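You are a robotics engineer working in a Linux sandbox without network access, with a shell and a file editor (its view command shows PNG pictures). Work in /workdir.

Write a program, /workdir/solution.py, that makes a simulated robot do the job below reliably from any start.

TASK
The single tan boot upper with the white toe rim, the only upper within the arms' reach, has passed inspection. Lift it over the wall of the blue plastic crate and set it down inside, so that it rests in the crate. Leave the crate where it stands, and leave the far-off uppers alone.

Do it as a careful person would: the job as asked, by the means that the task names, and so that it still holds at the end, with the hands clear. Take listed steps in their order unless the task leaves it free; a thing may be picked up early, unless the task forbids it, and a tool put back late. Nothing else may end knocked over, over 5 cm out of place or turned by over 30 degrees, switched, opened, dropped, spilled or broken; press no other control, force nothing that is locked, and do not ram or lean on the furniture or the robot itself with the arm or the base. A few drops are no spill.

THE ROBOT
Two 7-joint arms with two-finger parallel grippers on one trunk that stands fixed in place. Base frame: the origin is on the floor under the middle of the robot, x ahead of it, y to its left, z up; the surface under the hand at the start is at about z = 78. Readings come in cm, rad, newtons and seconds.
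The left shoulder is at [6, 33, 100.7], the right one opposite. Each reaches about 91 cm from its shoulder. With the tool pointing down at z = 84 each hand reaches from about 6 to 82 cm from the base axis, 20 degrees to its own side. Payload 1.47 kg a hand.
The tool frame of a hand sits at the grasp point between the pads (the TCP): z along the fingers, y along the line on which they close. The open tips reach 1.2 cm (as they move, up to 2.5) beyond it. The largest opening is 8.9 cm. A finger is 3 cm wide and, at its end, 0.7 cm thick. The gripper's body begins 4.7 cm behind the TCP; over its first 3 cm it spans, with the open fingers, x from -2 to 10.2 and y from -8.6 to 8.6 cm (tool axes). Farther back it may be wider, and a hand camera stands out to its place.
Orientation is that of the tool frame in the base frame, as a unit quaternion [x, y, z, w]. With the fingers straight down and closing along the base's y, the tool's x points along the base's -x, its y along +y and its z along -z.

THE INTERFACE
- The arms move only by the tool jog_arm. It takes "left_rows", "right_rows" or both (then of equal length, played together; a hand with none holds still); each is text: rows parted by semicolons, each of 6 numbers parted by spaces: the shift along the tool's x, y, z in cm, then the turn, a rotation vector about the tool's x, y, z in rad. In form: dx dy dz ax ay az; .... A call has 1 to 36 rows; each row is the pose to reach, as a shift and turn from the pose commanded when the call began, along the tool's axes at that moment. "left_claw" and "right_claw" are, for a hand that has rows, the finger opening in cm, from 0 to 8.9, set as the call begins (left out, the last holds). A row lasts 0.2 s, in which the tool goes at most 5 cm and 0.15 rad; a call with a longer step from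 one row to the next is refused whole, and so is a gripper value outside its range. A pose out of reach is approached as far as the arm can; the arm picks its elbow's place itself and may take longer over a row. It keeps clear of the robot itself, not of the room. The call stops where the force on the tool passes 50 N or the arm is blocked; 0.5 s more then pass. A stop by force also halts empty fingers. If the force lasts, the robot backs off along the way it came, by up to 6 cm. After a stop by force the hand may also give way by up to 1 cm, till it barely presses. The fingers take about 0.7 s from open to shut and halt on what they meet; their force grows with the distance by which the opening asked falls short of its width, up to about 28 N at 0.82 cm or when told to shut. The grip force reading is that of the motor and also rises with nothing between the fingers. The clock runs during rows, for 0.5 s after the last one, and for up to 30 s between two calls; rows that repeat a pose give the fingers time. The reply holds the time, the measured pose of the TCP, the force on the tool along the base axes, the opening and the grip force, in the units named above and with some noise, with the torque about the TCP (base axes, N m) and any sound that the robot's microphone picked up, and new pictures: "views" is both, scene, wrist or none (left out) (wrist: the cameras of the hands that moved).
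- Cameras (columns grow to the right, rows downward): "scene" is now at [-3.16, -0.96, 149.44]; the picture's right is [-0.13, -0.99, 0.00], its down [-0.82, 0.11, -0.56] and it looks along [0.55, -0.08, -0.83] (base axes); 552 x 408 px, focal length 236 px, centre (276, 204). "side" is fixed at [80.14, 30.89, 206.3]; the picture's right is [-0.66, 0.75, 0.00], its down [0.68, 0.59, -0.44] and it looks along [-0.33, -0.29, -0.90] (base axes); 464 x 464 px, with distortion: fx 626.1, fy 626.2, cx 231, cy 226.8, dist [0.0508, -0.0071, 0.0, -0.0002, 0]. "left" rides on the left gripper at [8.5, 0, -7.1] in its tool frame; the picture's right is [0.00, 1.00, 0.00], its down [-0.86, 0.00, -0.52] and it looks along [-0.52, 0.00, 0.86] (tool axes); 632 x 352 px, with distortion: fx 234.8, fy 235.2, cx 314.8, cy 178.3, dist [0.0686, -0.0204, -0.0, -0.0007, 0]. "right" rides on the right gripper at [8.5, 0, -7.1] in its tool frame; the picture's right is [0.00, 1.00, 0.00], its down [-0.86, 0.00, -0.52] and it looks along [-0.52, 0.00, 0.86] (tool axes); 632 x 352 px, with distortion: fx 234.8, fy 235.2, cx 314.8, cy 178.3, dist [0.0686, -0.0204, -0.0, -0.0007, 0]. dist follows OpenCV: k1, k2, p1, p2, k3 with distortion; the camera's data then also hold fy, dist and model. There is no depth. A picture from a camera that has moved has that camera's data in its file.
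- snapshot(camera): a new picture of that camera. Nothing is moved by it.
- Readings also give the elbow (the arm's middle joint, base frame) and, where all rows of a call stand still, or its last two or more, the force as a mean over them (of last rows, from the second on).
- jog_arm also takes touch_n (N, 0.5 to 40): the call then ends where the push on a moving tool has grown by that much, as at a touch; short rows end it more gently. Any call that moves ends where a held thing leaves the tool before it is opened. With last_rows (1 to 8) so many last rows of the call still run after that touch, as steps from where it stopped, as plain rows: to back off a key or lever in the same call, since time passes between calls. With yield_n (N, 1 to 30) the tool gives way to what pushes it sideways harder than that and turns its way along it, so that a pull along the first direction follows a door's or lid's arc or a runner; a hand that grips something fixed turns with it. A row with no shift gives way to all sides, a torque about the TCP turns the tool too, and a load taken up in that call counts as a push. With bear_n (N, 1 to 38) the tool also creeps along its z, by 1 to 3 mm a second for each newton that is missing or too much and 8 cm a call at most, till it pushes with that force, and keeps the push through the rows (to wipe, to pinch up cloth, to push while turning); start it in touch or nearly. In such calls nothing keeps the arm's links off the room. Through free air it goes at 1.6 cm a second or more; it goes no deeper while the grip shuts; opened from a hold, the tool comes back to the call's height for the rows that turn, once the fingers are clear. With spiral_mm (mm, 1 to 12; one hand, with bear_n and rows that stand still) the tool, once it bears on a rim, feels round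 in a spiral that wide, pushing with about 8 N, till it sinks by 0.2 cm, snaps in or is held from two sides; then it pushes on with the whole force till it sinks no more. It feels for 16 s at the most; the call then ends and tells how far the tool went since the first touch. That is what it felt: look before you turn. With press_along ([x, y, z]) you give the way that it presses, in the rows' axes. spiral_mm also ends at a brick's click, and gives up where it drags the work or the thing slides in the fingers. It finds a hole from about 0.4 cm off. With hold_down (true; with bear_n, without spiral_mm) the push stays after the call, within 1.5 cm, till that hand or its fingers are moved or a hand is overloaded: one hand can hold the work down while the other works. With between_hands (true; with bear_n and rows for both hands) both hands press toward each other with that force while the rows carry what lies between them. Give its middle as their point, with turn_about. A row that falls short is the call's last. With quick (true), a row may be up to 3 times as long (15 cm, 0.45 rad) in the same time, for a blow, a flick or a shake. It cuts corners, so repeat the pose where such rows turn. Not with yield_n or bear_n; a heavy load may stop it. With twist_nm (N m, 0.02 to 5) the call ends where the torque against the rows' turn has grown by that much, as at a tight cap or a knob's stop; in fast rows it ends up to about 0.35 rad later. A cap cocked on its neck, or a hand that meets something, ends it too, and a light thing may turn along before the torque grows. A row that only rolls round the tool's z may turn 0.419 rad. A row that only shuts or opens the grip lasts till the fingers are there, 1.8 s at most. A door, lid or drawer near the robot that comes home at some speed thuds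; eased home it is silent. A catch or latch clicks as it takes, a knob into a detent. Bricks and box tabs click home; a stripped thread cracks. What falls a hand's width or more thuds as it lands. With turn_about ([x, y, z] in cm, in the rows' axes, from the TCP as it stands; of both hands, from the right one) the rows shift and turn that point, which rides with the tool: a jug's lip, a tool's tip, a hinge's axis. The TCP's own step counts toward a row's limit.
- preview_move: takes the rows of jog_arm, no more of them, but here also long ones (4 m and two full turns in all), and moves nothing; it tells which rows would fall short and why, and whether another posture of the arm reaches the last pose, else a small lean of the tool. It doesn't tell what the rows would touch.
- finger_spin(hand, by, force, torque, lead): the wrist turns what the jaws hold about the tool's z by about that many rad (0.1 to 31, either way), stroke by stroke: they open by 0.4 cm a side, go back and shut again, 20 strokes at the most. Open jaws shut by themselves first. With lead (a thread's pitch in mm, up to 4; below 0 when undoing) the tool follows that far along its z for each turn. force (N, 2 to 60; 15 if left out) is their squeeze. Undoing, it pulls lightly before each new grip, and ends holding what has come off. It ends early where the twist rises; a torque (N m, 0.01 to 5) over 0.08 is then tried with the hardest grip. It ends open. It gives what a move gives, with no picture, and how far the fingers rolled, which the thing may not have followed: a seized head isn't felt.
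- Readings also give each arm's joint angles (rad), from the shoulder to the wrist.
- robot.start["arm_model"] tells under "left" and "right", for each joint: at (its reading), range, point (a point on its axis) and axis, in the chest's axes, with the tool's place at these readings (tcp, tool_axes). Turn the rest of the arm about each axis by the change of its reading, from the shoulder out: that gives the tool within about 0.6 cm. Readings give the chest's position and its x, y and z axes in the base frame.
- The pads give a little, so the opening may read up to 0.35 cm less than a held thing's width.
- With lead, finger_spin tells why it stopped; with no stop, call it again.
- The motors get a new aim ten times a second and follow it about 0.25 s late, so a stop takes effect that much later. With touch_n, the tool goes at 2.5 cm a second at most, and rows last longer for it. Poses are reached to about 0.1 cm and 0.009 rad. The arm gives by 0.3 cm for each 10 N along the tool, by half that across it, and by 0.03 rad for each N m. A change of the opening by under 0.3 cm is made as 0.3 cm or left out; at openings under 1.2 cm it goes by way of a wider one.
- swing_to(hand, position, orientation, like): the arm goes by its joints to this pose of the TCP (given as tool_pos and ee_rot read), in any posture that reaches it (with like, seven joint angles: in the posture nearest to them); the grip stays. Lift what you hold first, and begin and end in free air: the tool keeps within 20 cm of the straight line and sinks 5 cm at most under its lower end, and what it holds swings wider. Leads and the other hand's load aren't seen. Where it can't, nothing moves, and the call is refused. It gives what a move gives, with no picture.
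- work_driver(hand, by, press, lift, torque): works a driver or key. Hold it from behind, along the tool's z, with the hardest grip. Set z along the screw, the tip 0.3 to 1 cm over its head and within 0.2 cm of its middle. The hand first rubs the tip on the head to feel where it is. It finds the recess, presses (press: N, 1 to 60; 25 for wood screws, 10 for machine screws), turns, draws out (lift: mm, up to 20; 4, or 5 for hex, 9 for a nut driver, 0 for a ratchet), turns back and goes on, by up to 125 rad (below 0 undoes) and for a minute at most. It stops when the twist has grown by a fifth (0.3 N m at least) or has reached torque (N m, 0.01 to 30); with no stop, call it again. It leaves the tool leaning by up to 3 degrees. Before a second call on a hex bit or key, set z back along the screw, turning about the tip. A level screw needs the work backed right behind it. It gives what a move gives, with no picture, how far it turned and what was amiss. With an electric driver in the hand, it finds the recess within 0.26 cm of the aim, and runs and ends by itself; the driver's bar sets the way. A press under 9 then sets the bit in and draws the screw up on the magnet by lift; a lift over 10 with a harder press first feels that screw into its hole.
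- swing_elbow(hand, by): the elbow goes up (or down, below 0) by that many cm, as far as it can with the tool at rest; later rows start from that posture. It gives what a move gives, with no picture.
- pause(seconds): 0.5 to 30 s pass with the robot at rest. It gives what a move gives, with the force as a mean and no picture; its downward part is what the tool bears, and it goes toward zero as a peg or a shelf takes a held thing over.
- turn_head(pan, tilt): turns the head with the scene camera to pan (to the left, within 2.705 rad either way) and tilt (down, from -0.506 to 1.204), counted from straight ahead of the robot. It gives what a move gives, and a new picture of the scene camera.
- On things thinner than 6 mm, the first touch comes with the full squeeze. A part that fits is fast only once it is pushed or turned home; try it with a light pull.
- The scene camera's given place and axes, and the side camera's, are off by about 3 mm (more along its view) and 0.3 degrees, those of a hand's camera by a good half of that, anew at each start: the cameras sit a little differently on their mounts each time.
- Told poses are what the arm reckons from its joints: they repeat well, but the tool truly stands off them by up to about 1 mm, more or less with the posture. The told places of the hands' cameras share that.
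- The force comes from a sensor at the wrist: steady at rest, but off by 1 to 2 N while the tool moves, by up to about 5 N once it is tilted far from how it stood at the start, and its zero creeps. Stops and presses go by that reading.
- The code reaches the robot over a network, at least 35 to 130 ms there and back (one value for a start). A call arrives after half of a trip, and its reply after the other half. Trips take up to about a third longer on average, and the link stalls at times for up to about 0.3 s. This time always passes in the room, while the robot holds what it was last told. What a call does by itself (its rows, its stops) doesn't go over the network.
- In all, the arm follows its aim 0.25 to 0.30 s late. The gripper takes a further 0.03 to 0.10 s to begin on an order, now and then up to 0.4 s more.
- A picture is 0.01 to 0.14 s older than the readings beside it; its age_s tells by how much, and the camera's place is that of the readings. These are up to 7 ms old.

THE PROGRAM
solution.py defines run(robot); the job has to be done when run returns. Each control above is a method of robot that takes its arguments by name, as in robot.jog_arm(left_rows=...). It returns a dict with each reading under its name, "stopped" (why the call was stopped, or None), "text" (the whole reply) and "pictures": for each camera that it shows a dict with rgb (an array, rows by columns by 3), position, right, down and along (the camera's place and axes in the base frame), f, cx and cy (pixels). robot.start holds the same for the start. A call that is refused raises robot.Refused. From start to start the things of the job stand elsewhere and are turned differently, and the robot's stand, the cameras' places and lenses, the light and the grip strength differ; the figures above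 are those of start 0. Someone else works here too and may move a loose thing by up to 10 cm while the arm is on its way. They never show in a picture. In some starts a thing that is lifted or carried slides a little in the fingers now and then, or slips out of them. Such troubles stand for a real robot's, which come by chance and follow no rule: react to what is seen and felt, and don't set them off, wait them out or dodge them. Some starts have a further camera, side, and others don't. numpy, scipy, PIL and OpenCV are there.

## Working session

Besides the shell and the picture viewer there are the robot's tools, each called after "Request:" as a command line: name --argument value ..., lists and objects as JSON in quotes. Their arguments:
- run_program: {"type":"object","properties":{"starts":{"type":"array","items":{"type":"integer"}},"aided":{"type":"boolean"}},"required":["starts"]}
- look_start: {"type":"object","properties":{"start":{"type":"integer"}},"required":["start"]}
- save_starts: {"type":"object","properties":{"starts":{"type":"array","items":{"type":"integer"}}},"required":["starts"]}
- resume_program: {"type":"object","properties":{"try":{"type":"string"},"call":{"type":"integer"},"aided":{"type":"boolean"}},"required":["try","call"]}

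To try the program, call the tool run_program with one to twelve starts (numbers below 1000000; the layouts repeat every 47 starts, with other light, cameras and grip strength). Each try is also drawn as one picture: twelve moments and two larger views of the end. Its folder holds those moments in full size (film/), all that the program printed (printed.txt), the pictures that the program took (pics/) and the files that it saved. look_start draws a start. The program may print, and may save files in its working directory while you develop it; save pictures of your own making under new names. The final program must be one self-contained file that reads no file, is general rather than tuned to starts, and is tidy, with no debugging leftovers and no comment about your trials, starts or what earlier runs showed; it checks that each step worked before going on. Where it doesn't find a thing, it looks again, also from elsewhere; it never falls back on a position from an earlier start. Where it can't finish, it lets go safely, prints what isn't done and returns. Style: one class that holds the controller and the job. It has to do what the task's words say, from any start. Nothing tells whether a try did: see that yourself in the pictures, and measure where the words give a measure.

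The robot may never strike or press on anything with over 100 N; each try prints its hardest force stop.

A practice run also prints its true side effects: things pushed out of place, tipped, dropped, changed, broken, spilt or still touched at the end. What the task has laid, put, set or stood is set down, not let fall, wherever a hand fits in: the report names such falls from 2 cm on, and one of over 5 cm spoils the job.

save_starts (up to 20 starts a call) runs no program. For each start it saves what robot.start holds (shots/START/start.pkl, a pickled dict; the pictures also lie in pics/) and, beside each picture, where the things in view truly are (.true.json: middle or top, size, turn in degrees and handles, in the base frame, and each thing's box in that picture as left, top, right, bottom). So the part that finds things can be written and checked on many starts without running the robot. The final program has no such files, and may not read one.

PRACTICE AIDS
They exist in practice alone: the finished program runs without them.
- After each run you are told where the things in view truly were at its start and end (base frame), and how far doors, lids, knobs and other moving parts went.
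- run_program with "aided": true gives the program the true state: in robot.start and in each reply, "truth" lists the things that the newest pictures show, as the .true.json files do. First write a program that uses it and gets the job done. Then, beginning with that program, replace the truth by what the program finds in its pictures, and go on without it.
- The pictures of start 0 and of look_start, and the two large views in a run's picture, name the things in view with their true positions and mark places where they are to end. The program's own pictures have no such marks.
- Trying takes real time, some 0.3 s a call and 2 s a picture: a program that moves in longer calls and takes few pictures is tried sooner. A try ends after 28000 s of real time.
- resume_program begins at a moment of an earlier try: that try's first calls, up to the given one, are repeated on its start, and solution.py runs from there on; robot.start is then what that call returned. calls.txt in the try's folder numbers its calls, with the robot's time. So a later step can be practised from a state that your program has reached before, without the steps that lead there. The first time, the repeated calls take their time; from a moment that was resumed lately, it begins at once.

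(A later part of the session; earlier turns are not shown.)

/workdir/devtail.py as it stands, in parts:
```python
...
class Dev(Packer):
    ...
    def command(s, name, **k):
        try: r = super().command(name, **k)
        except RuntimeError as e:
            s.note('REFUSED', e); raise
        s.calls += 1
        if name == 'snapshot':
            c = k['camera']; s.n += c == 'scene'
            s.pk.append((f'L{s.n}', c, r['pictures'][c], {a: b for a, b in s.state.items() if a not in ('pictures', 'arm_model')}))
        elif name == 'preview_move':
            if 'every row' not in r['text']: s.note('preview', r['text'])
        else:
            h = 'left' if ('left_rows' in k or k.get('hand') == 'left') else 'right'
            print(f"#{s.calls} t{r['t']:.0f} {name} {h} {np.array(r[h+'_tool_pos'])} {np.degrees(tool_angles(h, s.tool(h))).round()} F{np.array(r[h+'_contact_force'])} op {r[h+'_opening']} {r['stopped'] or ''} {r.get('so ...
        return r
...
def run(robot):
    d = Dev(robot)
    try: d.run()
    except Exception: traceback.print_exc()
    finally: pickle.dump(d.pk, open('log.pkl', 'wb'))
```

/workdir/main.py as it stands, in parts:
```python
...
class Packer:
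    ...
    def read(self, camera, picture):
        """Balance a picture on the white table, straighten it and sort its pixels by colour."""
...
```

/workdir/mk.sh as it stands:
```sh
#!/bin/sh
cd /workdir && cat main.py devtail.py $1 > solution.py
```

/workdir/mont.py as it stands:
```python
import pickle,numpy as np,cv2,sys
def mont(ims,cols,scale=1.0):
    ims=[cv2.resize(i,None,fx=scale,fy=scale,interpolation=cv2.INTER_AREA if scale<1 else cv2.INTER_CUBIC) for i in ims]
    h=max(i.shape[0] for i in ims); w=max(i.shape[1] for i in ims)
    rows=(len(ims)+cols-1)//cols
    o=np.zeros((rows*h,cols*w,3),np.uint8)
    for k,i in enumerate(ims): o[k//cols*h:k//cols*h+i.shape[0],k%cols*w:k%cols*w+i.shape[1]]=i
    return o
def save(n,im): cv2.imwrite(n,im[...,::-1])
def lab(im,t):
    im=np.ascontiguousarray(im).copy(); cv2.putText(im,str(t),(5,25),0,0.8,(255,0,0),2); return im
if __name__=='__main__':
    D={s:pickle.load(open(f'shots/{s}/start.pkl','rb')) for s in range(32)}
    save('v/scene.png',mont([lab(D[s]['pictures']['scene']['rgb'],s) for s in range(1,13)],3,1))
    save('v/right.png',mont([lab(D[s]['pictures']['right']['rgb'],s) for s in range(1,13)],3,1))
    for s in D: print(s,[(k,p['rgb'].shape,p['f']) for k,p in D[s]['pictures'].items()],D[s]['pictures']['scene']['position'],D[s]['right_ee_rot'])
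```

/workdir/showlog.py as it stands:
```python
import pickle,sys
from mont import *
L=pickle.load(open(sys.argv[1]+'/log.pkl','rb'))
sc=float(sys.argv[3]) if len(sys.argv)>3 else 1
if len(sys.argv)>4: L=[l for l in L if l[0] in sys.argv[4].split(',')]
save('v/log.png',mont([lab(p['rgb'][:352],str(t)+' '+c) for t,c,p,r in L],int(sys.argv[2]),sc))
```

View /workdir/runs/007_start20/film.png

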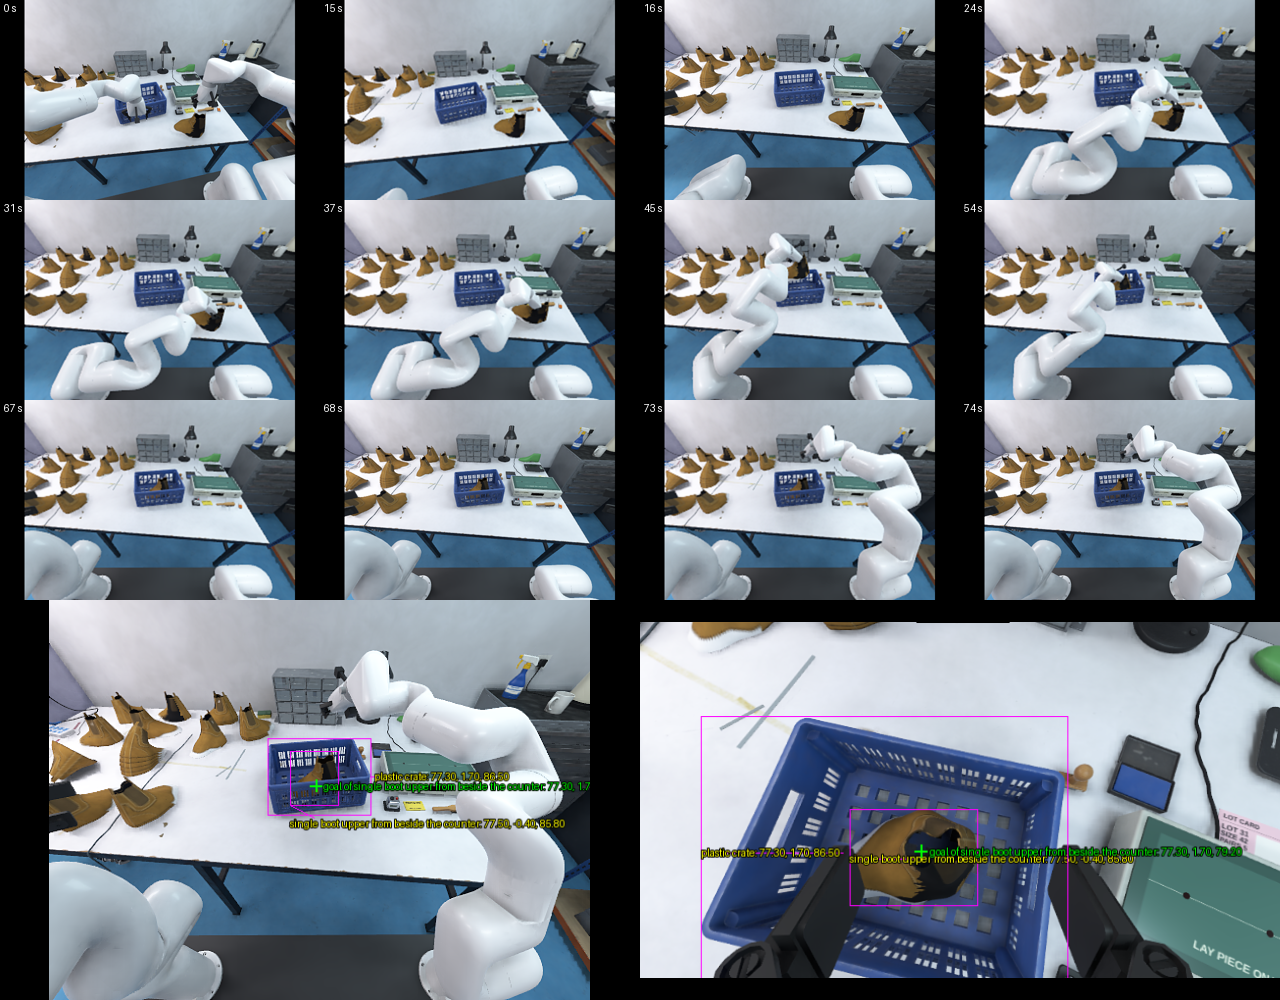

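```bash
cd /workdir && sed -i "s/op {r\[h+'_opening'\]} {r\['stopped'\] or ''}/op {r[h+'_opening']} el{np.array(r[h+'_elbow']).round()} {(r['stopped'] or '')[:70]}/" devtail.py && ./mk.sh && grep -n "el{" solution.py | cut -c1-80
```

```text
696:            print(f"#{s.calls} t{r['t']:.0f} {name} {h} {np.array(r[h+'_tool
```

Request:
run_program --starts '[6,10,12,13,14,15,16,18,19,22,23,24]'

```text
start 6: the program ran to its end; ended at 72 s after 44 calls; force stops 0; side effects: none; picture: runs/008_start6/film.png
truly, at the start (base frame, cm): single boot upper from beside the counter middle [46.0, -30.8, 84.6]; pass crate top [50.5, 30.8, 79.2], turned -15.0 degrees; plastic crate middle [50.5, 30.8, 86.5], turned -15.0 degrees; zero key middle [64.6, -26.0, 83.1], slid to -0.0 (shut 0.0, open 0.5); count key middle [64.6, -24.0, 83.1], slid to -0.0 (shut 0.0, open 0.5); tally counter middle [64.6, -24.8, 80.4], turned -91.0 degrees; detector test card middle [65.4, -34.8, 78.2], turned -85.0 degrees; suede brush middle [63.1, -49.3, 79.4], turned -83.0 degrees; eraser middle [63.2, -62.3, 78.6], turned -21.0 degrees
truly, at the end (base frame, cm): single boot upper from beside the counter middle [55.9, 29.8, 85.8]; pass crate top [50.5, 30.8, 79.2], turned -15.0 degrees; plastic crate middle [50.5, 30.8, 86.5], turned -15.0 degrees
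truly, parts that move: zero key slides from 0 (shut) to 5 (open) mm: -0 at the start, -0 to -0 on the way, -0 at the end; count key slides from 0 (shut) to 5 (open) mm: -0 at the start, -0 to -0 on the way, -0 at the end; detector power key slides from 0 (shut) to 2 (open) mm: -0 at the start, -0 to -0 on the way, -0 at the end
Done: the upper rests in the crate.

start 10: the program ran to its end; ended at 65 s after 42 calls; force stops 0; side effects: none; picture: runs/008_start10/film.png
truly, at the start (base frame, cm): single boot upper from beside the counter middle [50.7, -28.9, 84.6]; pass crate top [62.3, 6.4, 79.2], turned -29.0 degrees; zero key middle [69.5, -24.8, 83.1], slid to -0.0 (shut 0.0, open 0.5); count key middle [69.6, -22.8, 83.1], slid to -0.0 (shut 0.0, open 0.5); tally counter middle [69.5, -23.6, 80.4], turned -94.0 degrees; detector test card middle [69.9, -33.6, 78.2], turned -88.0 degrees; suede brush middle [67.1, -48.0, 79.4], turned -86.0 degrees; plastic crate middle [62.3, 6.4, 86.5], turned -29.0 degrees; detector power key middle [75.9, -59.0, 82.9], slid to -0.0 (shut 0.0, open 0.2); eraser middle [66.7, -61.0, 78.6], turned -24.0 degrees; needle detector middle [88.8, -43.8, 82.1], turned -94.0 degrees
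truly, at the end (base frame, cm): single boot upper from beside the counter middle [59.8, 9.0, 85.8]; pass crate top [62.3, 6.4, 79.2], turned -29.0 degrees; plastic crate middle [62.3, 6.4, 86.5], turned -29.0 degrees
truly, parts that move: zero key slides from 0 (shut) to 5 (open) mm: -0 at the start, -0 to -0 on the way, -0 at the end; count key slides from 0 (shut) to 5 (open) mm: -0 at the start, -0 to -0 on the way, -0 at the end; detector power key slides from 0 (shut) to 2 (open) mm: -0 at the start, -0 to -0 on the way, -0 at the end
Done: the upper rests in the crate.

start 12: the program ran to its end; ended at 72 s after 43 calls; force stops 0; side effects: none; picture: runs/008_start12/film.png
truly, at the start (base frame, cm): single boot upper from beside the counter middle [49.7, -27.6, 84.6]; pass crate top [54.9, 25.4, 79.2], turned -122.0 degrees; count key middle [67.3, -18.3, 83.1], slid to -0.0 (shut 0.0, open 0.5); zero key middle [67.5, -20.3, 83.1], slid to -0.0 (shut 0.0, open 0.5); plastic crate middle [54.9, 25.4, 86.5], turned -122.0 degrees; tally counter middle [67.4, -19.1, 80.4], turned -83.0 degrees; detector test card middle [69.5, -28.9, 78.2], turned -77.0 degrees
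truly, at the end (base frame, cm): single boot upper from beside the counter middle [58.4, 28.2, 85.8]; pass crate top [54.9, 25.4, 79.2], turned -122.0 degrees; plastic crate middle [54.9, 25.4, 86.5], turned -122.0 degrees
truly, parts that move: count key slides from 0 (shut) to 5 (open) mm: -0 at the start, -0 to -0 on the way, -0 at the end; zero key slides from 0 (shut) to 5 (open) mm: -0 at the start, -0 to -0 on the way, -0 at the end; detector power key slides from 0 (shut) to 2 (open) mm: -0 at the start, -0 to -0 on the way, -0 at the end
Done: the upper rests in the crate.

start 13: the program ran to its end; ended at 76 s after 52 calls; force stops 0; side effects: none; picture: runs/008_start13/film.png
truly, at the start (base frame, cm): single boot upper from beside the counter middle [49.7, -23.1, 84.6]; pass crate top [50.5, 20.9, 79.2], turned -158.0 degrees; plastic crate middle [50.5, 20.9, 86.5], turned -158.0 degrees; zero key middle [67.6, -16.1, 83.1], slid to -0.0 (shut 0.0, open 0.5); suede brush middle [68.8, -39.5, 79.4], turned -77.0 degrees; count key middle [67.4, -14.1, 83.1], slid to -0.0 (shut 0.0, open 0.5); detector test card middle [69.4, -24.8, 78.2], turned -79.0 degrees; tally counter middle [67.5, -14.9, 80.4], turned -85.0 degrees; detector power key middle [79.3, -49.0, 82.9], slid to -0.0 (shut 0.0, open 0.2); eraser middle [70.5, -52.3, 78.6], turned -15.0 degrees; needle detector middle [89.7, -31.9, 82.1], turned -85.0 degrees
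truly, at the end (base frame, cm): single boot upper from beside the counter middle [55.0, 22.0, 85.8]; pass crate top [50.5, 20.9, 79.2], turned -158.0 degrees; plastic crate middle [50.5, 20.9, 86.5], turned -158.0 degrees
truly, parts that move: zero key slides from 0 (shut) to 5 (open) mm: -0 at the start, -0 to -0 on the way, -0 at the end; count key slides from 0 (shut) to 5 (open) mm: -0 at the start, -0 to -0 on the way, -0 at the end; detector power key slides from 0 (shut) to 2 (open) mm: -0 at the start, -0 to -0 on the way, -0 at the end
Done: the upper rests in the crate.

start 14: the program ran to its end; ended at 71 s after 42 calls; force stops 0; side effects: none; picture: runs/008_start14/film.png
truly, at the start (base frame, cm): single boot upper from beside the counter middle [44.8, -36.2, 84.6]; pass crate top [67.5, 1.7, 79.2], turned 125.0 degrees; count key middle [64.1, -31.0, 83.1], slid to -0.0 (shut 0.0, open 0.5); zero key middle [63.8, -33.0, 83.1], slid to -0.0 (shut 0.0, open 0.5); plastic crate middle [67.5, 1.7, 86.5], turned 125.0 degrees; tally counter middle [64.0, -31.8, 80.4], turned -96.0 degrees; detector test card middle [63.8, -41.9, 78.2], turned -90.0 degrees
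truly, at the end (base frame, cm): single boot upper from beside the counter middle [68.3, -1.2, 85.8]; pass crate top [67.5, 1.7, 79.2], turned 125.0 degrees; plastic crate middle [67.5, 1.7, 86.5], turned 125.0 degrees; count key middle [64.1, -31.0, 83.1], slid to -0.0 (shut 0.0, open 0.5); zero key middle [63.8, -33.0, 83.1], slid to -0.0 (shut 0.0, open 0.5); tally counter middle [64.0, -31.8, 80.4], turned -96.0 degrees
truly, parts that move: count key slides from 0 (shut) to 5 (open) mm: -0 at the start, -0 to -0 on the way, -0 at the end; zero key slides from 0 (shut) to 5 (open) mm: -0 at the start, -0 to -0 on the way, -0 at the end; detector power key slides from 0 (shut) to 2 (open) mm: -0 at the start, -0 to -0 on the way, -0 at the end
Done: the upper rests in the crate.

start 15: the program ran to its end; ended at 66 s after 43 calls; force stops 0; side effects: none; picture: runs/008_start15/film.png
truly, at the start (base frame, cm): single boot upper from beside the counter middle [43.2, -34.1, 84.6]; pass crate top [52.9, 20.7, 79.2], turned -91.0 degrees; zero key middle [62.0, -30.0, 83.1], slid to -0.0 (shut 0.0, open 0.5); count key middle [62.1, -28.0, 83.1], slid to -0.0 (shut 0.0, open 0.5); plastic crate middle [52.9, 20.7, 86.5], turned -91.0 degrees; tally counter middle [62.1, -28.8, 80.4], turned -93.0 degrees; detector test card middle [62.5, -38.8, 78.2], turned -87.0 degrees; suede brush middle [59.6, -53.2, 79.4], turned -85.0 degrees; needle detector middle [81.4, -49.0, 82.1], turned -93.0 degrees; detector power key middle [68.5, -64.2, 82.9], slid to -0.0 (shut 0.0, open 0.2); eraser middle [59.3, -66.2, 78.6], turned -23.0 degrees
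truly, at the end (base frame, cm): single boot upper from beside the counter middle [51.7, 18.1, 85.8]; pass crate top [52.9, 20.7, 79.2], turned -91.0 degrees; plastic crate middle [52.9, 20.7, 86.5], turned -91.0 degrees
truly, parts that move: zero key slides from 0 (shut) to 5 (open) mm: -0 at the start, -0 to -0 on the way, -0 at the end; count key slides from 0 (shut) to 5 (open) mm: -0 at the start, -0 to -0 on the way, -0 at the end; detector power key slides from 0 (shut) to 2 (open) mm: -0 at the start, -0 to -0 on the way, -0 at the end
Done: the upper rests in the crate.

start 16: the program ran to its end; ended at 70 s after 43 calls; force stops 0; side effects: none; picture: runs/008_start16/film.png
truly, at the start (base frame, cm): single boot upper from beside the counter middle [47.1, -21.9, 84.6]; pass crate top [54.4, 25.3, 79.2], turned -27.0 degrees; plastic crate middle [54.4, 25.3, 86.5], turned -27.0 degrees; suede brush middle [66.3, -38.1, 79.4], turned -76.0 degrees; zero key middle [64.9, -14.8, 83.1], slid to -0.0 (shut 0.0, open 0.5); count key middle [64.7, -12.8, 83.1], slid to -0.0 (shut 0.0, open 0.5); detector test card middle [66.8, -23.5, 78.2], turned -78.0 degrees; tally counter middle [64.8, -13.6, 80.4], turned -84.0 degrees; eraser middle [68.1, -51.0, 78.6], turned -14.0 degrees; detector power key middle [76.8, -47.6, 82.9], slid to -0.0 (shut 0.0, open 0.2)
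truly, at the end (base frame, cm): single boot upper from beside the counter middle [57.3, 22.9, 85.8]; pass crate top [54.4, 25.3, 79.2], turned -27.0 degrees; plastic crate middle [54.4, 25.3, 86.5], turned -27.0 degrees
truly, parts that move: zero key slides from 0 (shut) to 5 (open) mm: -0 at the start, -0 to -0 on the way, -0 at the end; count key slides from 0 (shut) to 5 (open) mm: -0 at the start, -0 to -0 on the way, -0 at the end; detector power key slides from 0 (shut) to 2 (open) mm: -0 at the start, -0 to -0 on the way, -0 at the end
Done: the upper rests in the crate.

start 18: the program ran to its end; ended at 71 s after 43 calls; force stops 0; side effects: none; picture: runs/008_start18/film.png
truly, at the start (base frame, cm): single boot upper from beside the counter middle [50.4, -29.0, 84.6]; pass crate top [73.1, 10.0, 79.2], turned 87.0 degrees; count key middle [68.8, -21.4, 83.1], slid to -0.0 (shut 0.0, open 0.5); zero key middle [68.8, -23.4, 83.1], slid to -0.0 (shut 0.0, open 0.5); plastic crate middle [73.1, 10.0, 86.5], turned 87.0 degrees; tally counter middle [68.8, -22.2, 80.4], turned -89.0 degrees; detector test card middle [70.0, -32.2, 78.2], turned -83.0 degrees; suede brush middle [68.2, -46.8, 79.4], turned -81.0 degrees
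truly, at the end (base frame, cm): single boot upper from beside the counter middle [72.9, 7.3, 85.8]; pass crate top [73.1, 10.0, 79.2], turned 87.0 degrees; plastic crate middle [73.1, 10.0, 86.5], turned 87.0 degrees
truly, parts that move: count key slides from 0 (shut) to 5 (open) mm: -0 at the start, -0 to -0 on the way, -0 at the end; zero key slides from 0 (shut) to 5 (open) mm: -0 at the start, -0 to -0 on the way, -0 at the end; detector power key slides from 0 (shut) to 2 (open) mm: -0 at the start, -0 to -0 on the way, -0 at the end
Done: the upper rests in the crate.

start 19: the program ran to its end; ended at 78 s after 47 calls; force stops 0; side effects: none; picture: runs/008_start19/film.png
truly, at the start (base frame, cm): single boot upper from beside the counter middle [52.1, -29.5, 84.6]; pass crate top [71.1, 25.5, 79.2], turned -103.0 degrees; count key middle [69.7, -20.2, 83.1], slid to -0.0 (shut 0.0, open 0.5); zero key middle [69.9, -22.2, 83.1], slid to -0.0 (shut 0.0, open 0.5); tally counter middle [69.8, -21.0, 80.4], turned -84.0 degrees; plastic crate middle [71.1, 25.5, 86.5], turned -103.0 degrees; detector test card middle [71.9, -30.9, 78.2], turned -78.0 degrees
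truly, at the end (base frame, cm): single boot upper from beside the counter middle [73.7, 29.3, 85.8]; pass crate top [71.1, 25.5, 79.2], turned -103.0 degrees; plastic crate middle [71.1, 25.5, 86.5], turned -103.0 degrees
truly, parts that move: count key slides from 0 (shut) to 5 (open) mm: -0 at the start, -0 to -0 on the way, -0 at the end; zero key slides from 0 (shut) to 5 (open) mm: -0 at the start, -0 to -0 on the way, -0 at the end; detector power key slides from 0 (shut) to 2 (open) mm: -0 at the start, -0 to -0 on the way, -0 at the end
Done: the upper rests in the crate.

start 22: the program ran to its end; ended at 68 s after 42 calls; force stops 0; side effects: none; picture: runs/008_start22/film.png
truly, at the start (base frame, cm): single boot upper from beside the counter middle [53.3, -27.7, 84.6]; pass crate top [75.6, 16.3, 79.2], turned -2.0 degrees; zero key middle [71.4, -21.3, 83.1], slid to -0.0 (shut 0.0, open 0.5); count key middle [71.3, -19.3, 83.1], slid to -0.0 (shut 0.0, open 0.5); tally counter middle [71.3, -20.1, 80.4], turned -86.0 degrees; detector test card middle [73.0, -30.0, 78.2], turned -80.0 degrees; suede brush middle [71.9, -44.6, 79.4], turned -78.0 degrees
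truly, at the end (base frame, cm): single boot upper from beside the counter middle [77.9, 15.2, 85.8]; pass crate top [75.6, 16.3, 79.2], turned -2.0 degrees; plastic crate middle [75.6, 16.3, 86.5], turned -2.0 degrees
truly, parts that move: zero key slides from 0 (shut) to 5 (open) mm: -0 at the start, -0 to -0 on the way, -0 at the end; count key slides from 0 (shut) to 5 (open) mm: -0 at the start, -0 to -0 on the way, -0 at the end; detector power key slides from 0 (shut) to 2 (open) mm: -0 at the start, -0 to -0 on the way, -0 at the end
Done: the upper rests in the crate.

start 23: the program ran to its end; ended at 78 s after 48 calls; force stops 0; side effects: none; picture: runs/008_start23/film.png
truly, at the start (base frame, cm): single boot upper from beside the counter middle [47.6, -28.2, 84.6]; pass crate top [58.7, 26.4, 79.2], turned 66.0 degrees; plastic crate middle [58.7, 26.4, 86.5], turned 66.0 degrees; count key middle [65.2, -19.0, 83.1], slid to -0.0 (shut 0.0, open 0.5); zero key middle [65.4, -20.9, 83.1], slid to -0.0 (shut 0.0, open 0.5); tally counter middle [65.3, -19.8, 80.4], turned -84.0 degrees; detector test card middle [67.3, -29.6, 78.2], turned -78.0 degrees; suede brush middle [66.9, -44.3, 79.4], turned -76.0 degrees
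truly, at the end (base frame, cm): single boot upper from beside the counter middle [60.4, 27.9, 85.8]; pass crate top [58.7, 26.4, 79.2], turned 66.0 degrees; plastic crate middle [58.7, 26.4, 86.5], turned 66.0 degrees
truly, parts that move: count key slides from 0 (shut) to 5 (open) mm: -0 at the start, -0 to -0 on the way, -0 at the end; zero key slides from 0 (shut) to 5 (open) mm: -0 at the start, -0 to -0 on the way, -0 at the end; detector power key slides from 0 (shut) to 2 (open) mm: -0 at the start, -0 to -0 on the way, -0 at the end
Done: the upper rests in the crate.

start 24: the program ran to its end; ended at 71 s after 42 calls; force stops 0; side effects: none; picture: runs/008_start24/film.png
truly, at the start (base frame, cm): single boot upper from beside the counter middle [46.4, -35.0, 84.6]; pass crate top [62.0, 12.4, 79.2], turned 113.0 degrees; plastic crate middle [62.0, 12.4, 86.5], turned 113.0 degrees; count key middle [65.5, -29.4, 83.1], slid to -0.0 (shut 0.0, open 0.5); zero key middle [65.3, -31.4, 83.1], slid to -0.0 (shut 0.0, open 0.5); tally counter middle [65.4, -30.2, 80.4], turned -95.0 degrees; detector test card middle [65.5, -40.3, 78.2], turned -89.0 degrees
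truly, at the end (base frame, cm): single boot upper from beside the counter middle [62.6, 8.6, 85.8]; pass crate top [62.0, 12.4, 79.2], turned 113.0 degrees; plastic crate middle [62.0, 12.4, 86.5], turned 113.0 degrees
truly, parts that move: count key slides from 0 (shut) to 5 (open) mm: -0 at the start, -0 to -0 on the way, -0 at the end; zero key slides from 0 (shut) to 5 (open) mm: -0 at the start, -0 to -0 on the way, -0 at the end; detector power key slides from 0 (shut) to 2 (open) mm: -0 at the start, -0 to -0 on the way, -0 at the end
Done: the upper rests in the crate.
```

```bash
cd /workdir && cat runs/008_start19/log.txt; echo; grep -v "^#\|==" runs/008_start13/log.txt | cut -c1-220; echo;  grep -v "^#\|==" runs/008_start23/log.txt | cut -c1-220; echo; cat runs/008_*/log.txt | grep -o "el\[.*\]" | awk '{print $NF}' | sort -n | head -5
```

```text
== search
#1 t1 jog_arm left [ 43.5  15.6 108. ] [-180.   -0.    0.] F[ 0.2 -0.1  0. ] op 8.88 el[  6.  36. 130.]  
#2 t7 jog_arm left [ 25.9  46.  122. ] [-51.  77.  -1.] F[-0.3 -0.3 -0.6] op 8.88 el[-16.  33. 120.]  
#3 t8 jog_arm right [ 43.1 -16.7 108. ] [180.   0.   0.] F[ 0.2 -0.1  0.1] op 8.88 el[  7. -39. 130.]  
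#4 t14 jog_arm right [ 26.1 -45.9 122. ] [51. 77. -0.] F[-0.3 -1.  -1. ] op 8.88 el[-19. -36. 117.]  
#5 t15 turn_head right [ 26.1 -45.9 122. ] [51. 77.  0.] F[-0.4 -0.9 -0.9] op 8.88 el[-19. -36. 117.]  
    fit 187.4 200.6 187.4
    L1 observe True crate [71.5 25.8  0. ] ypr[77.  0.  0.] upper [ 52.2 -30.2  78. ] ypr[87.  0.  0.] [ 52.3 -29.3  84.6]
== approach
    plan 3.5 left open8.9 [ 52.2 -30.6  91.2] ypr[ -93.  -46. -180.] -> [70.5 20.3 92.4] ypr[-81. -46. 180.]
#10 t23 jog_arm left [ 52.4 -27.7 101.8] [-93.  46.  -0.] F[-0.3  0.5 -0.6] op 8.88 el[ 24.  19. 120.]  
    fit 159.6 186.6 159.6
    L2 observe True crate [71.5 25.8  0. ] ypr[77.  0.  0.] upper [ 52.2 -30.5  78. ] ypr[87.  0.  0.] [ 52.3 -29.5  84.6]
#14 t26 jog_arm left [ 52.4 -28.8  99.4] [-93.  46.   0.] F[-0.3  0.1 -0.6] op 8.88 el[ 25.  19. 119.]  
#15 t30 jog_arm left [ 52.1 -30.9  91.2] [-93.  46.   0.] F[-0.1  0.5 -0.3] op 8.88 el[ 26.  17. 115.]  
== pick_up
    fit 82.4 115.2 82.4
    L3 observe True crate [71.5 25.8  0. ] ypr[77.  0.  0.] upper [ 52.2 -30.5  78. ] ypr[87.  0.  0.] [ 52.3 -29.5  84.6]
    between [ 0. -0.  0.]
#19 t37 jog_arm left [ 52.1 -30.9  91.2] [-93.  45.   0.] F[-0.4  0.2  2. ] op 0.76 el[ 26.  17. 115.]  
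#20 t38 jog_arm left [ 52.2 -30.8  97.1] [-93.  46.   0.] F[-0.1  0.5 -1.9] op 0.76 el[ 25.  17. 117.]  
#21 t40 jog_arm left [ 49.9 -27.7 113.6] [-92.  46.  -0.] F[-0.2  0.2 -2.1] op 0.76 el[ 22.  20. 122.]  
== check_load
    fit 96.4 138.8 95.1
    hang [ 50.7 -27.4 100.6] ypr[81. -4. -0.]
== carry_to_crate
    berth 1.3 [71.9 18.4 92.4] ypr[ -71.  -46. -180.]
#25 t46 jog_arm left [ 72.   18.3 111.6] [-71.  46.   0.] F[-0.1  0.4 -1.5] op 0.71 el[ 24.  34. 124.]  
== check_load
    fit 105.9 128.7 104.2
    hang [73.4 19.8 98.7] ypr[116. -10.  -8.]
    berth 0.6 [74.7 30.8 92.4] ypr[  49.  -46. -180.]
#29 t52 jog_arm left [ 74.8  30.8 112.9] [49. 46.  0.] F[-0.3  0.  -1.4] op 0.71 el[ 22.  26. 125.]  
== check_load
    fit 106.9 122.5 106.7
    hang [74.4 31.6 98.9] ypr[-131.   -1.   -1.]
    berth 0.5 [74.5 30.3 92.4] ypr[  49.  -46. -180.]
#33 t53 jog_arm left [ 74.4  30.4 112.5] [49. 46. -0.] F[ 0.  -0.1 -1.3] op 0.71 el[ 22.  26. 125.]  
== set_down
#34 t60 jog_arm left [74.4 30.3 95.4] [49. 46.  1.] F[-0.1 -0.2 -1.4] op 0.71 el[ 24.  24. 123.]  
#35 t63 jog_arm left [74.5 30.2 92.8] [49. 46. -0.] F[-0.2 -0.1  0.4] op 0.76 el[ 24.  24. 122.] stopped in row 7 (left hand): the force on the tool changed by as much 
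== let_go
#36 t65 jog_arm left [74.5 30.3 92.8] [49. 46. -0.] F[-0.3  0.1  0. ] op 8.88 el[ 24.  24. 122.]  
#37 t67 jog_arm left [ 72.5  28.1 103.5] [49. 46.  0.] F[-0.1  0.2 -0.4] op 8.88 el[ 21.  25. 125.]  
== search
#38 t68 jog_arm left [ 72.5  28.1 108.1] [49. 46.  0.] F[-0.1  0.2 -0.1] op 8.88 el[ 20.  26. 126.]  
#39 t73 jog_arm left [ 25.9  45.9 121.8] [-53.  78.   1.] F[-0.4  0.  -1. ] op 8.88 el[-17.  51.  98.]  
#40 t74 turn_head right [ 26.1 -45.9 122. ] [51. 77.  0.] F[-0.7 -0.7 -1.2] op 8.88 el[-19. -36. 117.]  
    fit 141.1 196.4 141.1
    L7 observe True crate [71.5 25.8  0. ] ypr[77.  0.  0.] upper [74.9 30.9 79.2] ypr[-116.    0.    0.] [74.5 30.  85.8]
== look_down_on
#44 t78 jog_arm left [ 64.5  30.5 115.9] [-2. 46.  0.] F[-0.1  0.1 -0.4] op 8.88 el[  7.  35. 130.]  
    fit 165.4 191.8 165.4
    L8 observe True crate [71.  25.8  0. ] ypr[77.  0.  0.] upper [73.8 30.3 79.2] ypr[-124.    0.    0.] [73.2 29.5 85.8]

    fit 169.5 190.3 169.5
    L1 observe True crate [50.5 21.   0. ] ypr[21.  0.  0.] upper [ 49.7 -24.2  78. ] ypr[88.  0.  0.] [ 49.7 -23.2  84.6]
    plan 0.4 left open8.9 [ 49.7 -24.6  91.2] ypr[-92. -36. 180.] -> [54.9 22.2 92.4] ypr[ 25. -36. 180.]
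    fit 151.3 179.4 151.3
    L2 observe True crate [50.8 21.   0. ] ypr[21.  0.  0.] upper [ 50.  -24.2  78. ] ypr[88.  0.  0.] [ 50.  -23.3  84.6]
    fit 96.3 118.2 96.3
    L3 observe True crate [50.8 21.   0. ] ypr[21.  0.  0.] upper [ 49.6 -24.   78. ] ypr[83.  0.  0.] [ 49.8 -23.   84.6]
    between [-0.3  0.3  0. ]
    fit 100.3 139.8 98.6
    hang [ 49.2 -24.  100.6] ypr[64. -1.  5.]
    berth 0.1 [56.4 22.6 92.4] ypr[ 25. -36. 180.]
    fit 126.4 158.3 122.2
    hang [ 57.3  23.5 102. ] ypr[179.  28.  -4.]
    berth 0.1 [56.1 22.7 92.4] ypr[ 30. -36. 180.]
    fit 124.4 152.8 122.3
    hang [ 52.5  21.4 104.8] ypr[-178.    4.    6.]
    berth 0.1 [56.6 22.9 92.4] ypr[ 30. -36. 180.]
    fit 120.3 158.3 112.1
    hang [ 55.6  22.5 103.4] ypr[176.  35.  -4.]
    berth 0.1 [56.2 22.7 92.4] ypr[ 30. -36. 180.]
    fit 118.8 149.8 115.7
    hang [ 52.6  21.1 105.5] ypr[179.   7.   4.]
    fit 186.8 213.4 186.8
    L9 observe True crate [50.5 21.   0. ] ypr[21.  0.  0.] upper [55.8 22.9 79.2] ypr[-142.    0.    0.] [55.  22.3 85.8]
    fit 187.7 205.2 187.7
    L10 observe True crate [50.5 21.   0. ] ypr[21.  0.  0.] upper [55.8 23.1 79.2] ypr[-142.    0.    0.] [55.  22.5 85.8]

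    fit 189.9 197.5 189.9
    L1 observe True crate [58.8 26.5  0. ] ypr[66.  0.  0.] upper [ 47.4 -29.2  78. ] ypr[87.  0.  0.] [ 47.5 -28.2  84.6]
    plan 0.6 left open8.9 [ 47.4 -29.6  91.2] ypr[-93. -46. 180.] -> [61.2 30.4 92.4] ypr[ 68. -46. 180.]
    fit 165.8 187.3 165.8
    L2 observe True crate [58.8 26.5  0. ] ypr[66.  0.  0.] upper [ 47.7 -29.2  78. ] ypr[88.  0.  0.] [ 47.7 -28.3  84.6]
    fit 86.3 111.8 86.3
    L3 observe True crate [58.8 26.5  0. ] ypr[66.  0.  0.] upper [ 47.7 -29.2  78. ] ypr[87.  0.  0.] [ 47.8 -28.2  84.6]
    between [-0.  0.  0.]
    fit 98.7 142.2 99.4
    hang [ 48.4 -30.  100.7] ypr[78. -2. -0.]
    berth 0.2 [62.  31.5 92.4] ypr[ 58. -46. 180.]
    fit 115.6 147.8 112.5
    hang [63.2 34.1 98.2] ypr[-122.   12.    8.]
    berth 0.2 [61.  29.2 92.4] ypr[ 43. -46. 180.]
    fit 118.0 150.9 115.2
    hang [ 62.6  32.1 102.9] ypr[-142.   14.   -0.]
    berth 0.2 [61.4 28.9 92.4] ypr[ 43. -46. 180.]
    fit 180.4 210.8 180.4
    L7 observe True crate [58.8 26.8  0. ] ypr[67.  0.  0.] upper [61.4 29.3 79.2] ypr[-129.    0.    0.] [60.8 28.5 85.8]
    fit 189.6 204.4 189.6
    L8 observe True crate [58.8 26.8  0. ] ypr[66.  0.  0.] upper [61.1 29.  79.2] ypr[-131.    0.    0.] [60.5 28.2 85.8]

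95.]
97.]
97.]
98.]
98.]
```

```bash
cd /workdir && cut -c1-150 runs/006_start2/calls.txt | tail -18; grep -h "observe" runs/00[78]_*/log.txt | awk '{print $1,$3}' | sort | uniq -c; grep -h -o "op [0-9.]*" runs/00[78]_*/log.txt | sort | uniq -c | sort -k3 -n | head -30 | tr '\n' ';'; grep -h "hang" runs/00[78]_*/log.txt | sed 's/.*hang//' | tr '\n' ' ' | cut -c1-2000
```

```text
18 26.3 s jog_arm
19 28.2 s jog_arm
20 30.2 s jog_arm
21 32.6 s jog_arm
22 32.8 s snapshot
23 32.9 s snapshot
24 33.1 s snapshot
25 36.2 s jog_arm
26 38.7 s jog_arm
27 38.9 s snapshot
28 42.5 s jog_arm
29 42.6 s snapshot
30 42.8 s snapshot
31 43.0 s snapshot
32 46.3 s jog_arm
33 46.4 s snapshot
34 49.1 s jog_arm
35 49.3 s snapshot
     16 L1 True
      1 L10 True
     16 L2 True
     16 L3 True
     13 L6 True
     15 L7 True
      2 L8 True
      1 L9 True
      3 op 0.38;      6 op 0.39;     16 op 0.4;      5 op 0.42;      6 op 0.45;      6 op 0.48;      6 op 0.49;      1 op 0.51;      4 op 0.52;      6 op 0.53;      3 op 0.55;      6 op 0.56;      7 op 0.57;     10 op 0.59;      4 op 0.6;      1 op 0.63;      6 op 0.64;      4 op 0.65;      1 op 0.67;      4 op 0.71;      5 op 0.72;      7 op 0.76;      1 op 0.8;      5 op 8.83;      5 op 8.84;     11 op 8.85;     35 op 8.87;    134 op 8.88;     24 op 8.89; [ 44.2 -37.5 100.5] ypr[67.  0. -5.]  [49.6 14.  99.5] ypr[-15.  -4.  -6.] ed by as much as was asked; the commanded pose now lies on the row's line, as far along as the tool got   [ 48.  -30.2 100.7] ypr[74.  1. -1.]  [79.7 16.  98.9] ypr[171.   5.  -2.] ed by as much as was asked; the commanded pose now lies on the row's line, as far along as the tool got   [ 46.3 -35.9 100.7] ypr[75. -0. -6.]  [78.   2.7 99.6] ypr[132. -17.  -9.] ed by as much as was asked; the commanded pose now lies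 on the row's line, as far along as the tool got   [ 48.1 -34.6 101.2] ypr[55.  2. -5.]  [71.3  8.8 98.4] ypr[-24.  -3.   4.] ed by as much as was asked; the commanded pose now lies on the row's line, as far along as the tool got   [ 52.2 -31.3 101.2] ypr[62.  0. -4.]  [58.6  9.2 98.8] ypr[-50.  -3.   4.] ed by as muc   [ 51.4 -29.6 100.4] ypr[74. -2. -3.]  [58.6 31.6 97.5] ypr[-129.   -2.   -3.] ed by as much   [ 49.2 -24.  100.6] ypr[64. -1.  5.]  [ 57.3  23.5 102. ] ypr[179.  28.  -4.]  [ 52.5  21.4 104.8] ypr[-178.    4.    6.]  [ 55.6  22.5 103.4] ypr[176.  35.  -4.]  [ 52.6  21.1 105.5] ypr[179.   7.   4.] ed by as much   [ 46.4 -36.1 100.7] ypr[75. -4. -8.]  [72.3 -1.7 99.8] ypr[112.   1.  -8.] ed by as much   [ 44.  -35.8 100.8] ypr[53. -2. -2.]  [53.3 15.9 98.5] ypr[78. -1. -6.] ed by as muc   [ 46.8 -23.5 100.4] ypr[61. -0.  7.]  [ 59.1  24.5 100.3] ypr[153.   8.  -4.] ed by as much   [ 50.3 -28.1 100.4] ypr[64. -2.  1.]  [75.3  6.2 99.4] ypr[101.  -4.  -4.] ed by as much   [ 50.7 -27.4 100.6] ypr[81. -4. -0.]  [73.4 19.8 98.7] ypr[116. -10.  -8.]  [74.4 31.6 98.9] ypr[-131.   -1.   -1.] ed by as much   [ 51.6 -26.  100.6] ypr[75. -3.  0.]  [81.3 16.2 99.5] ypr[160.   5.  -3.] ed by as much   [ 48.4 -30.  100.7] ypr[78. -2. -0.]  [63.2 34.1 98.2] ypr[-122.   12.    8.]  [ 62.6  32.1 102.9] ypr[-142.   14.   -0.] ed by as much   [ 43.8 -30.5 100.1] ypr[66. -6. -1.]  [ 66.    7.4 100.4] ypr[121.   4.  -3.] ed by as much   [ 44.8 -31.3 100.4] ypr[62.  1.  3.]  [ 56.2  28.3 10
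```

```bash
cd /workdir && python3 - <<'E'
s=open('devtail.py').read()
s=s.replace("    try: d.run()\n","    if 'left_tool_pos' not in d.state: d.command('pause', seconds=0.5)\n    try: d.run()\n")
open('devtail.py','w').write(s)
E
./mk.sh
```

```text
(no output)
```

Request:
resume_program --try "runs/006_start2" --call 35

```text
start 2: the program ran to its end; ended at 159 s after 74 calls; force stops 0; side effects: none; picture: runs/009_start2/film.png
truly, at the start (base frame, cm): single boot upper from beside the counter middle [48.8, -30.3, 84.6]; pass crate top [73.9, 15.7, 79.2], turned -169.0 degrees; count key middle [66.9, -22.1, 83.1], slid to -0.0 (shut 0.0, open 0.5); zero key middle [67.0, -24.1, 83.1], slid to -0.0 (shut 0.0, open 0.5); tally counter middle [67.0, -22.9, 80.4], turned -87.0 degrees
truly, at the end (base frame, cm): single boot upper from beside the counter middle [69.8, 11.8, 84.6]; pass crate top [73.9, 15.7, 79.2], turned -169.0 degrees; plastic crate middle [73.9, 15.7, 86.5], turned -169.0 degrees
truly, parts that move: count key slides from 0 (shut) to 5 (open) mm: -0 at the start, -0 to -0 on the way, -0 at the end; zero key slides from 0 (shut) to 5 (open) mm: -0 at the start, -0 to -0 on the way, -0 at the end; detector power key slides from 0 (shut) to 2 (open) mm: -0 at the start, -0 to -0 on the way, -0 at the end
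Starting over: the upper isn't between the jaws
Done: the upper rests in the crate.
```

```bash
cd /workdir && cat runs/009_start2/log.txt | cut -c1-200; python3 showlog.py runs/009_start2 3 0.65 L2,L3,L6,L7,L8
```

```text
== search
#1 t52 jog_arm right [ 26.1 -46.1 122.1] [50. 77.  2.] F[ 0.7 -1.4  1.4] op 8.88 el[-13. -31. 124.]  
#2 t53 turn_head right [ 26.1 -46.1 122.1] [50. 77.  2.] F[ 0.5 -1.2  1.8] op 8.88 el[-13. -31. 124.]  
    fit 111.5 140.9 108.7
    L1 observe True crate [74.2 15.5  0. ] ypr[-168.    0.    0.] upper [69.1 -8.  85.4] ypr[-33.  10. 110.] [ 66.2 -13.5  83. ]
== approach
    plan 4.2 left open7.0 [ 67.7 -13.3  90.9] ypr[-24. -46. 180.] -> [71.8 11.5 92.1] ypr[-22. -46. 180.]
#7 t59 jog_arm left [ 65.3 -11.9 101.8] [-24.  46.  -0.] F[0.1 0.4 0.1] op 7.0 el[ 12.  10. 119.]  
    fit 76.9 106.7 74.3
    L2 observe True crate [74.5 15.5  0. ] ypr[-168.    0.    0.] upper [69.2 -8.  85.7] ypr[-35.  10. 109.] [ 66.1 -13.5  83.4]
#11 t62 jog_arm left [ 65.6 -12.6  99.4] [-24.  46.   0.] F[ 0.2  0.1 -0.2] op 7.0 el[ 13.  10. 118.]  
#12 t66 jog_arm left [ 67.5 -13.3  91.3] [-24.  46.  -0.] F[ 0.2  0.  -0.2] op 7.0 el[ 16.   8. 114.]  
== pick_up
    fit 44.8 70.5 42.3
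    L3 observe True crate [74.5 15.5  0. ] ypr[-168.    0.    0.] upper [69.  -8.1 86.1] ypr[-35.  15. 109.] [ 65.8 -13.5  83.8]
    between [ 0.2 -0.3  0.2]
#16 t74 jog_arm left [ 67.6 -13.3  91.3] [-23.  45.  -1.] F[-0.5 -0.1  0.8] op 0.33 el[ 16.   8. 114.]  
#17 t76 jog_arm left [ 67.5 -13.3  97.2] [-24.  46.   0.] F[ 0.1 -0.1 -1.8] op 0.26 el[ 15.   9. 116.]  
#18 t78 jog_arm left [ 67.5 -13.4 113.1] [-24.  46.   1.] F[ 0.2  0.  -1.5] op 0.26 el[ 16.  11. 119.]  
== check_load
    fit 67.9 76.5 55.6
    hang [ 69.9  -5.6 109.7] ypr[-28.  11. 136.]
#22 t80 jog_arm left [ 67.6 -13.4 114.1] [-24.  46.   0.] F[ 0.1  0.1 -1.6] op 0.26 el[ 16.  11. 119.]  
== carry_to_crate
    berth 0.9 [71.4 11.8 92.5] ypr[-23. -46. 180.]
#23 t82 jog_arm left [ 71.3  11.8 114.2] [-23.  46.   0.] F[ 0.2 -0.1 -1.4] op 0.26 el[ 14.  20. 126.]  
== check_load
    fit 87.2 98.2 86.1
    hang [ 73.7  18.8 110.8] ypr[-24.  11. 141.]
    berth 0.7 [71.4 12.  92.5] ypr[ -22.  -46. -180.]
#27 t84 jog_arm left [ 71.5  12.1 114.8] [-22.  46.   0.] F[ 0.   0.1 -1.5] op 0.26 el[ 14.  20. 126.]  
== set_down
#28 t92 jog_arm left [71.3 12.  95.5] [-21.  45.  -0.] F[ 0.2 -0.1 -0.6] op 0.26 el[ 18.  18. 123.]  
#29 t95 jog_arm left [71.4 12.  92.2] [-22.  46.  -0.] F[0.5 0.9 2.6] op 0.26 el[ 19.  17. 122.]  
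== let_go
#30 t97 jog_arm left [71.4 12.  92.2] [-22.  46.  -0.] F[ 0.1  0.  -0.2] op 7.03 el[ 19.  17. 122.]  
#31 t100 jog_arm left [ 68.7  13.  102.8] [-22.  46.   1.] F[ 0.1 -0.1 -0.4] op 7.03 el[ 14.  20. 126.]  
== search
#32 t101 jog_arm left [ 68.7  13.  108. ] [-22.  46.   1.] F[ 0.1 -0.1 -0.3] op 7.03 el[ 12.  21. 127.]  
#33 t105 jog_arm left [ 25.9  45.9 121.8] [-50.  77.  -2.] F[ 0.3 -0.2 -0.4] op 7.03 el[ -8.  27. 126.]  
#34 t106 turn_head right [ 26.1 -46.1 122.1] [50. 77.  2.] F[ 0.8 -1.   1.8] op 8.88 el[-13. -31. 124.]  
    fit 72.4 117.6 69.3
    L6 observe True crate [74.2 15.5  0. ] ypr[-168.    0.    0.] upper [72.  17.9 87.7] ypr[-29.   8. 113.] [69.6 12.2 84.9]
== look_down_on
#38 t110 jog_arm left [ 60.1  15.5 116. ] [-18.  46.  -0.] F[ 0.4  0.5 -0.5] op 7.03 el[  3.  16. 125.]  
    fit 37.9 83.6 -1.8
    L7 observe True crate [73.8 15.8  0. ] ypr[-168.    0.    0.] upper [42.7 60.1 96.5] ypr[ 47.  31. 134.] [45.1 55.7 92. ]
== approach
    plan 0.6 left open7.0 [49.5 56.8 98.7] ypr[ 57. -36. 169.] -> [73.1 10.6 92.7] ypr[-11. -36. 169.]
#43 t116 jog_arm left [ 47.6  55.3 110.1] [ 57.  36. -11.] F[-0.1 -0.1 -0.1] op 7.03 el[ 10.  14. 123.]  
    fit 46.3 95.1 35.4
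    L8 observe True crate [74.2 15.8  0. ] ypr[-168.    0.    0.] upper [72.7 11.4 85. ] ypr[127. -22. -57.] [68.5  7.8 88.7]
    plan 37.9 right open8.9 [65.6  2.3 91.5] ypr[ 97. -26. 180.] -> [63.3 12.  92.1] ypr[ 44. -26. 180.]
#48 t122 jog_arm left [ 26.  46. 122.] [-52.  77.  -0.] F[ 0.5  0.  -0.1] op 7.03 el[ -6.  27. 127.]  
#49 t126 jog_arm right [ 65.9   0.5 103.1] [97. 26.  0.] F[ 0.1 -0.2  0.2] op 8.88 el[ 28. -25. 119.]  
    fit 125.7 145.4 124.0
    L9 observe True crate [73.8 15.5  0. ] ypr[-169.    0.    0.] upper [71.7 17.9 87.6] ypr[-32.   2. 110.] [69.1 12.1 85.3]
    plan 1.9 left open7.0 [69.7 12.9 93.3] ypr[-30. -36. 157.] -> [70.4 13.3 93.6] ypr[-24. -36. 157.]
#54 t129 jog_arm right [ 64.2  -0.5 107.9] [97. 26.  0.] F[-0.1 -0.3 -0.3] op 8.88 el[ 27. -26. 121.]  
#55 t133 jog_arm right [ 25.9 -46.  122.1] [52. 77. -1.] F[ 1.2 -1.2  1.6] op 8.88 el[-14. -31. 123.]  
#56 t138 jog_arm left [ 68.7  15.5 104.5] [-30.  36. -23.] F[ 0.2 -0.1  0.1] op 7.03 el[ 21.  35. 127.]  
    fit 63.3 94.3 58.5
    L10 observe True crate [74.  15.5  0. ] ypr[-169.    0.    0.] upper [71.8 17.4 88. ] ypr[-25.  13. 116.] [69.6 11.9 85. ]
#60 t142 jog_arm left [ 70.2  13.  101. ] [-30.  36. -23.] F[ 0.3 -0.1  0. ] op 7.03 el[ 23.  35. 125.]  
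#61 t146 jog_arm left [71.  11.3 92.9] [-30.  35. -23.] F[0.3 0.  0.1] op 7.03 el[ 26.  35. 123.]  
== pick_up
    fit 29.3 60.7 28.1
    L11 observe True crate [74.2 15.8  0. ] ypr[-168.    0.    0.] upper [76.1 17.  88.4] ypr[ 127.    3. -103.] [70.4 13.9 86.8]
    between [  3.9   5.1 -12.2]
== recover
== search
#65 t149 jog_arm left [ 71.   11.3 108. ] [-30.  35. -23.] F[ 0.5  0.  -0.1] op 7.03 el[ 23.  34. 125.]  
#66 t153 jog_arm left [ 26.1  46.1 122. ] [-53.  77.   1.] F[ 1.  -0.8  0. ] op 7.03 el[ -7.  27. 127.]  
#67 t154 turn_head right [ 26.  -46.  122.1] [53. 77. -1.] F[ 1.  -0.9  1.6] op 8.88 el[-13. -31. 123.]  
    fit 73.2 117.3 70.2
    L12 observe True crate [74.2 15.8  0. ] ypr[-168.    0.    0.] upper [72.7 17.9 87.3] ypr[-30.  12. 109.] [70.  12.3 85. ]
== look_down_on
#71 t158 jog_arm left [ 60.5  15.3 116.1] [-18.  46.  -0.] F[ 0.4 -0.2 -0.4] op 7.03 el[  4.  15. 124.]  
    fit 79.3 110.2 74.9
    L13 observe True crate [74.  15.8  0. ] ypr[-168.    0.    0.] upper [71.5 17.4 88.4] ypr[-25.  14. 116.] [69.2 11.9 85.3]
```

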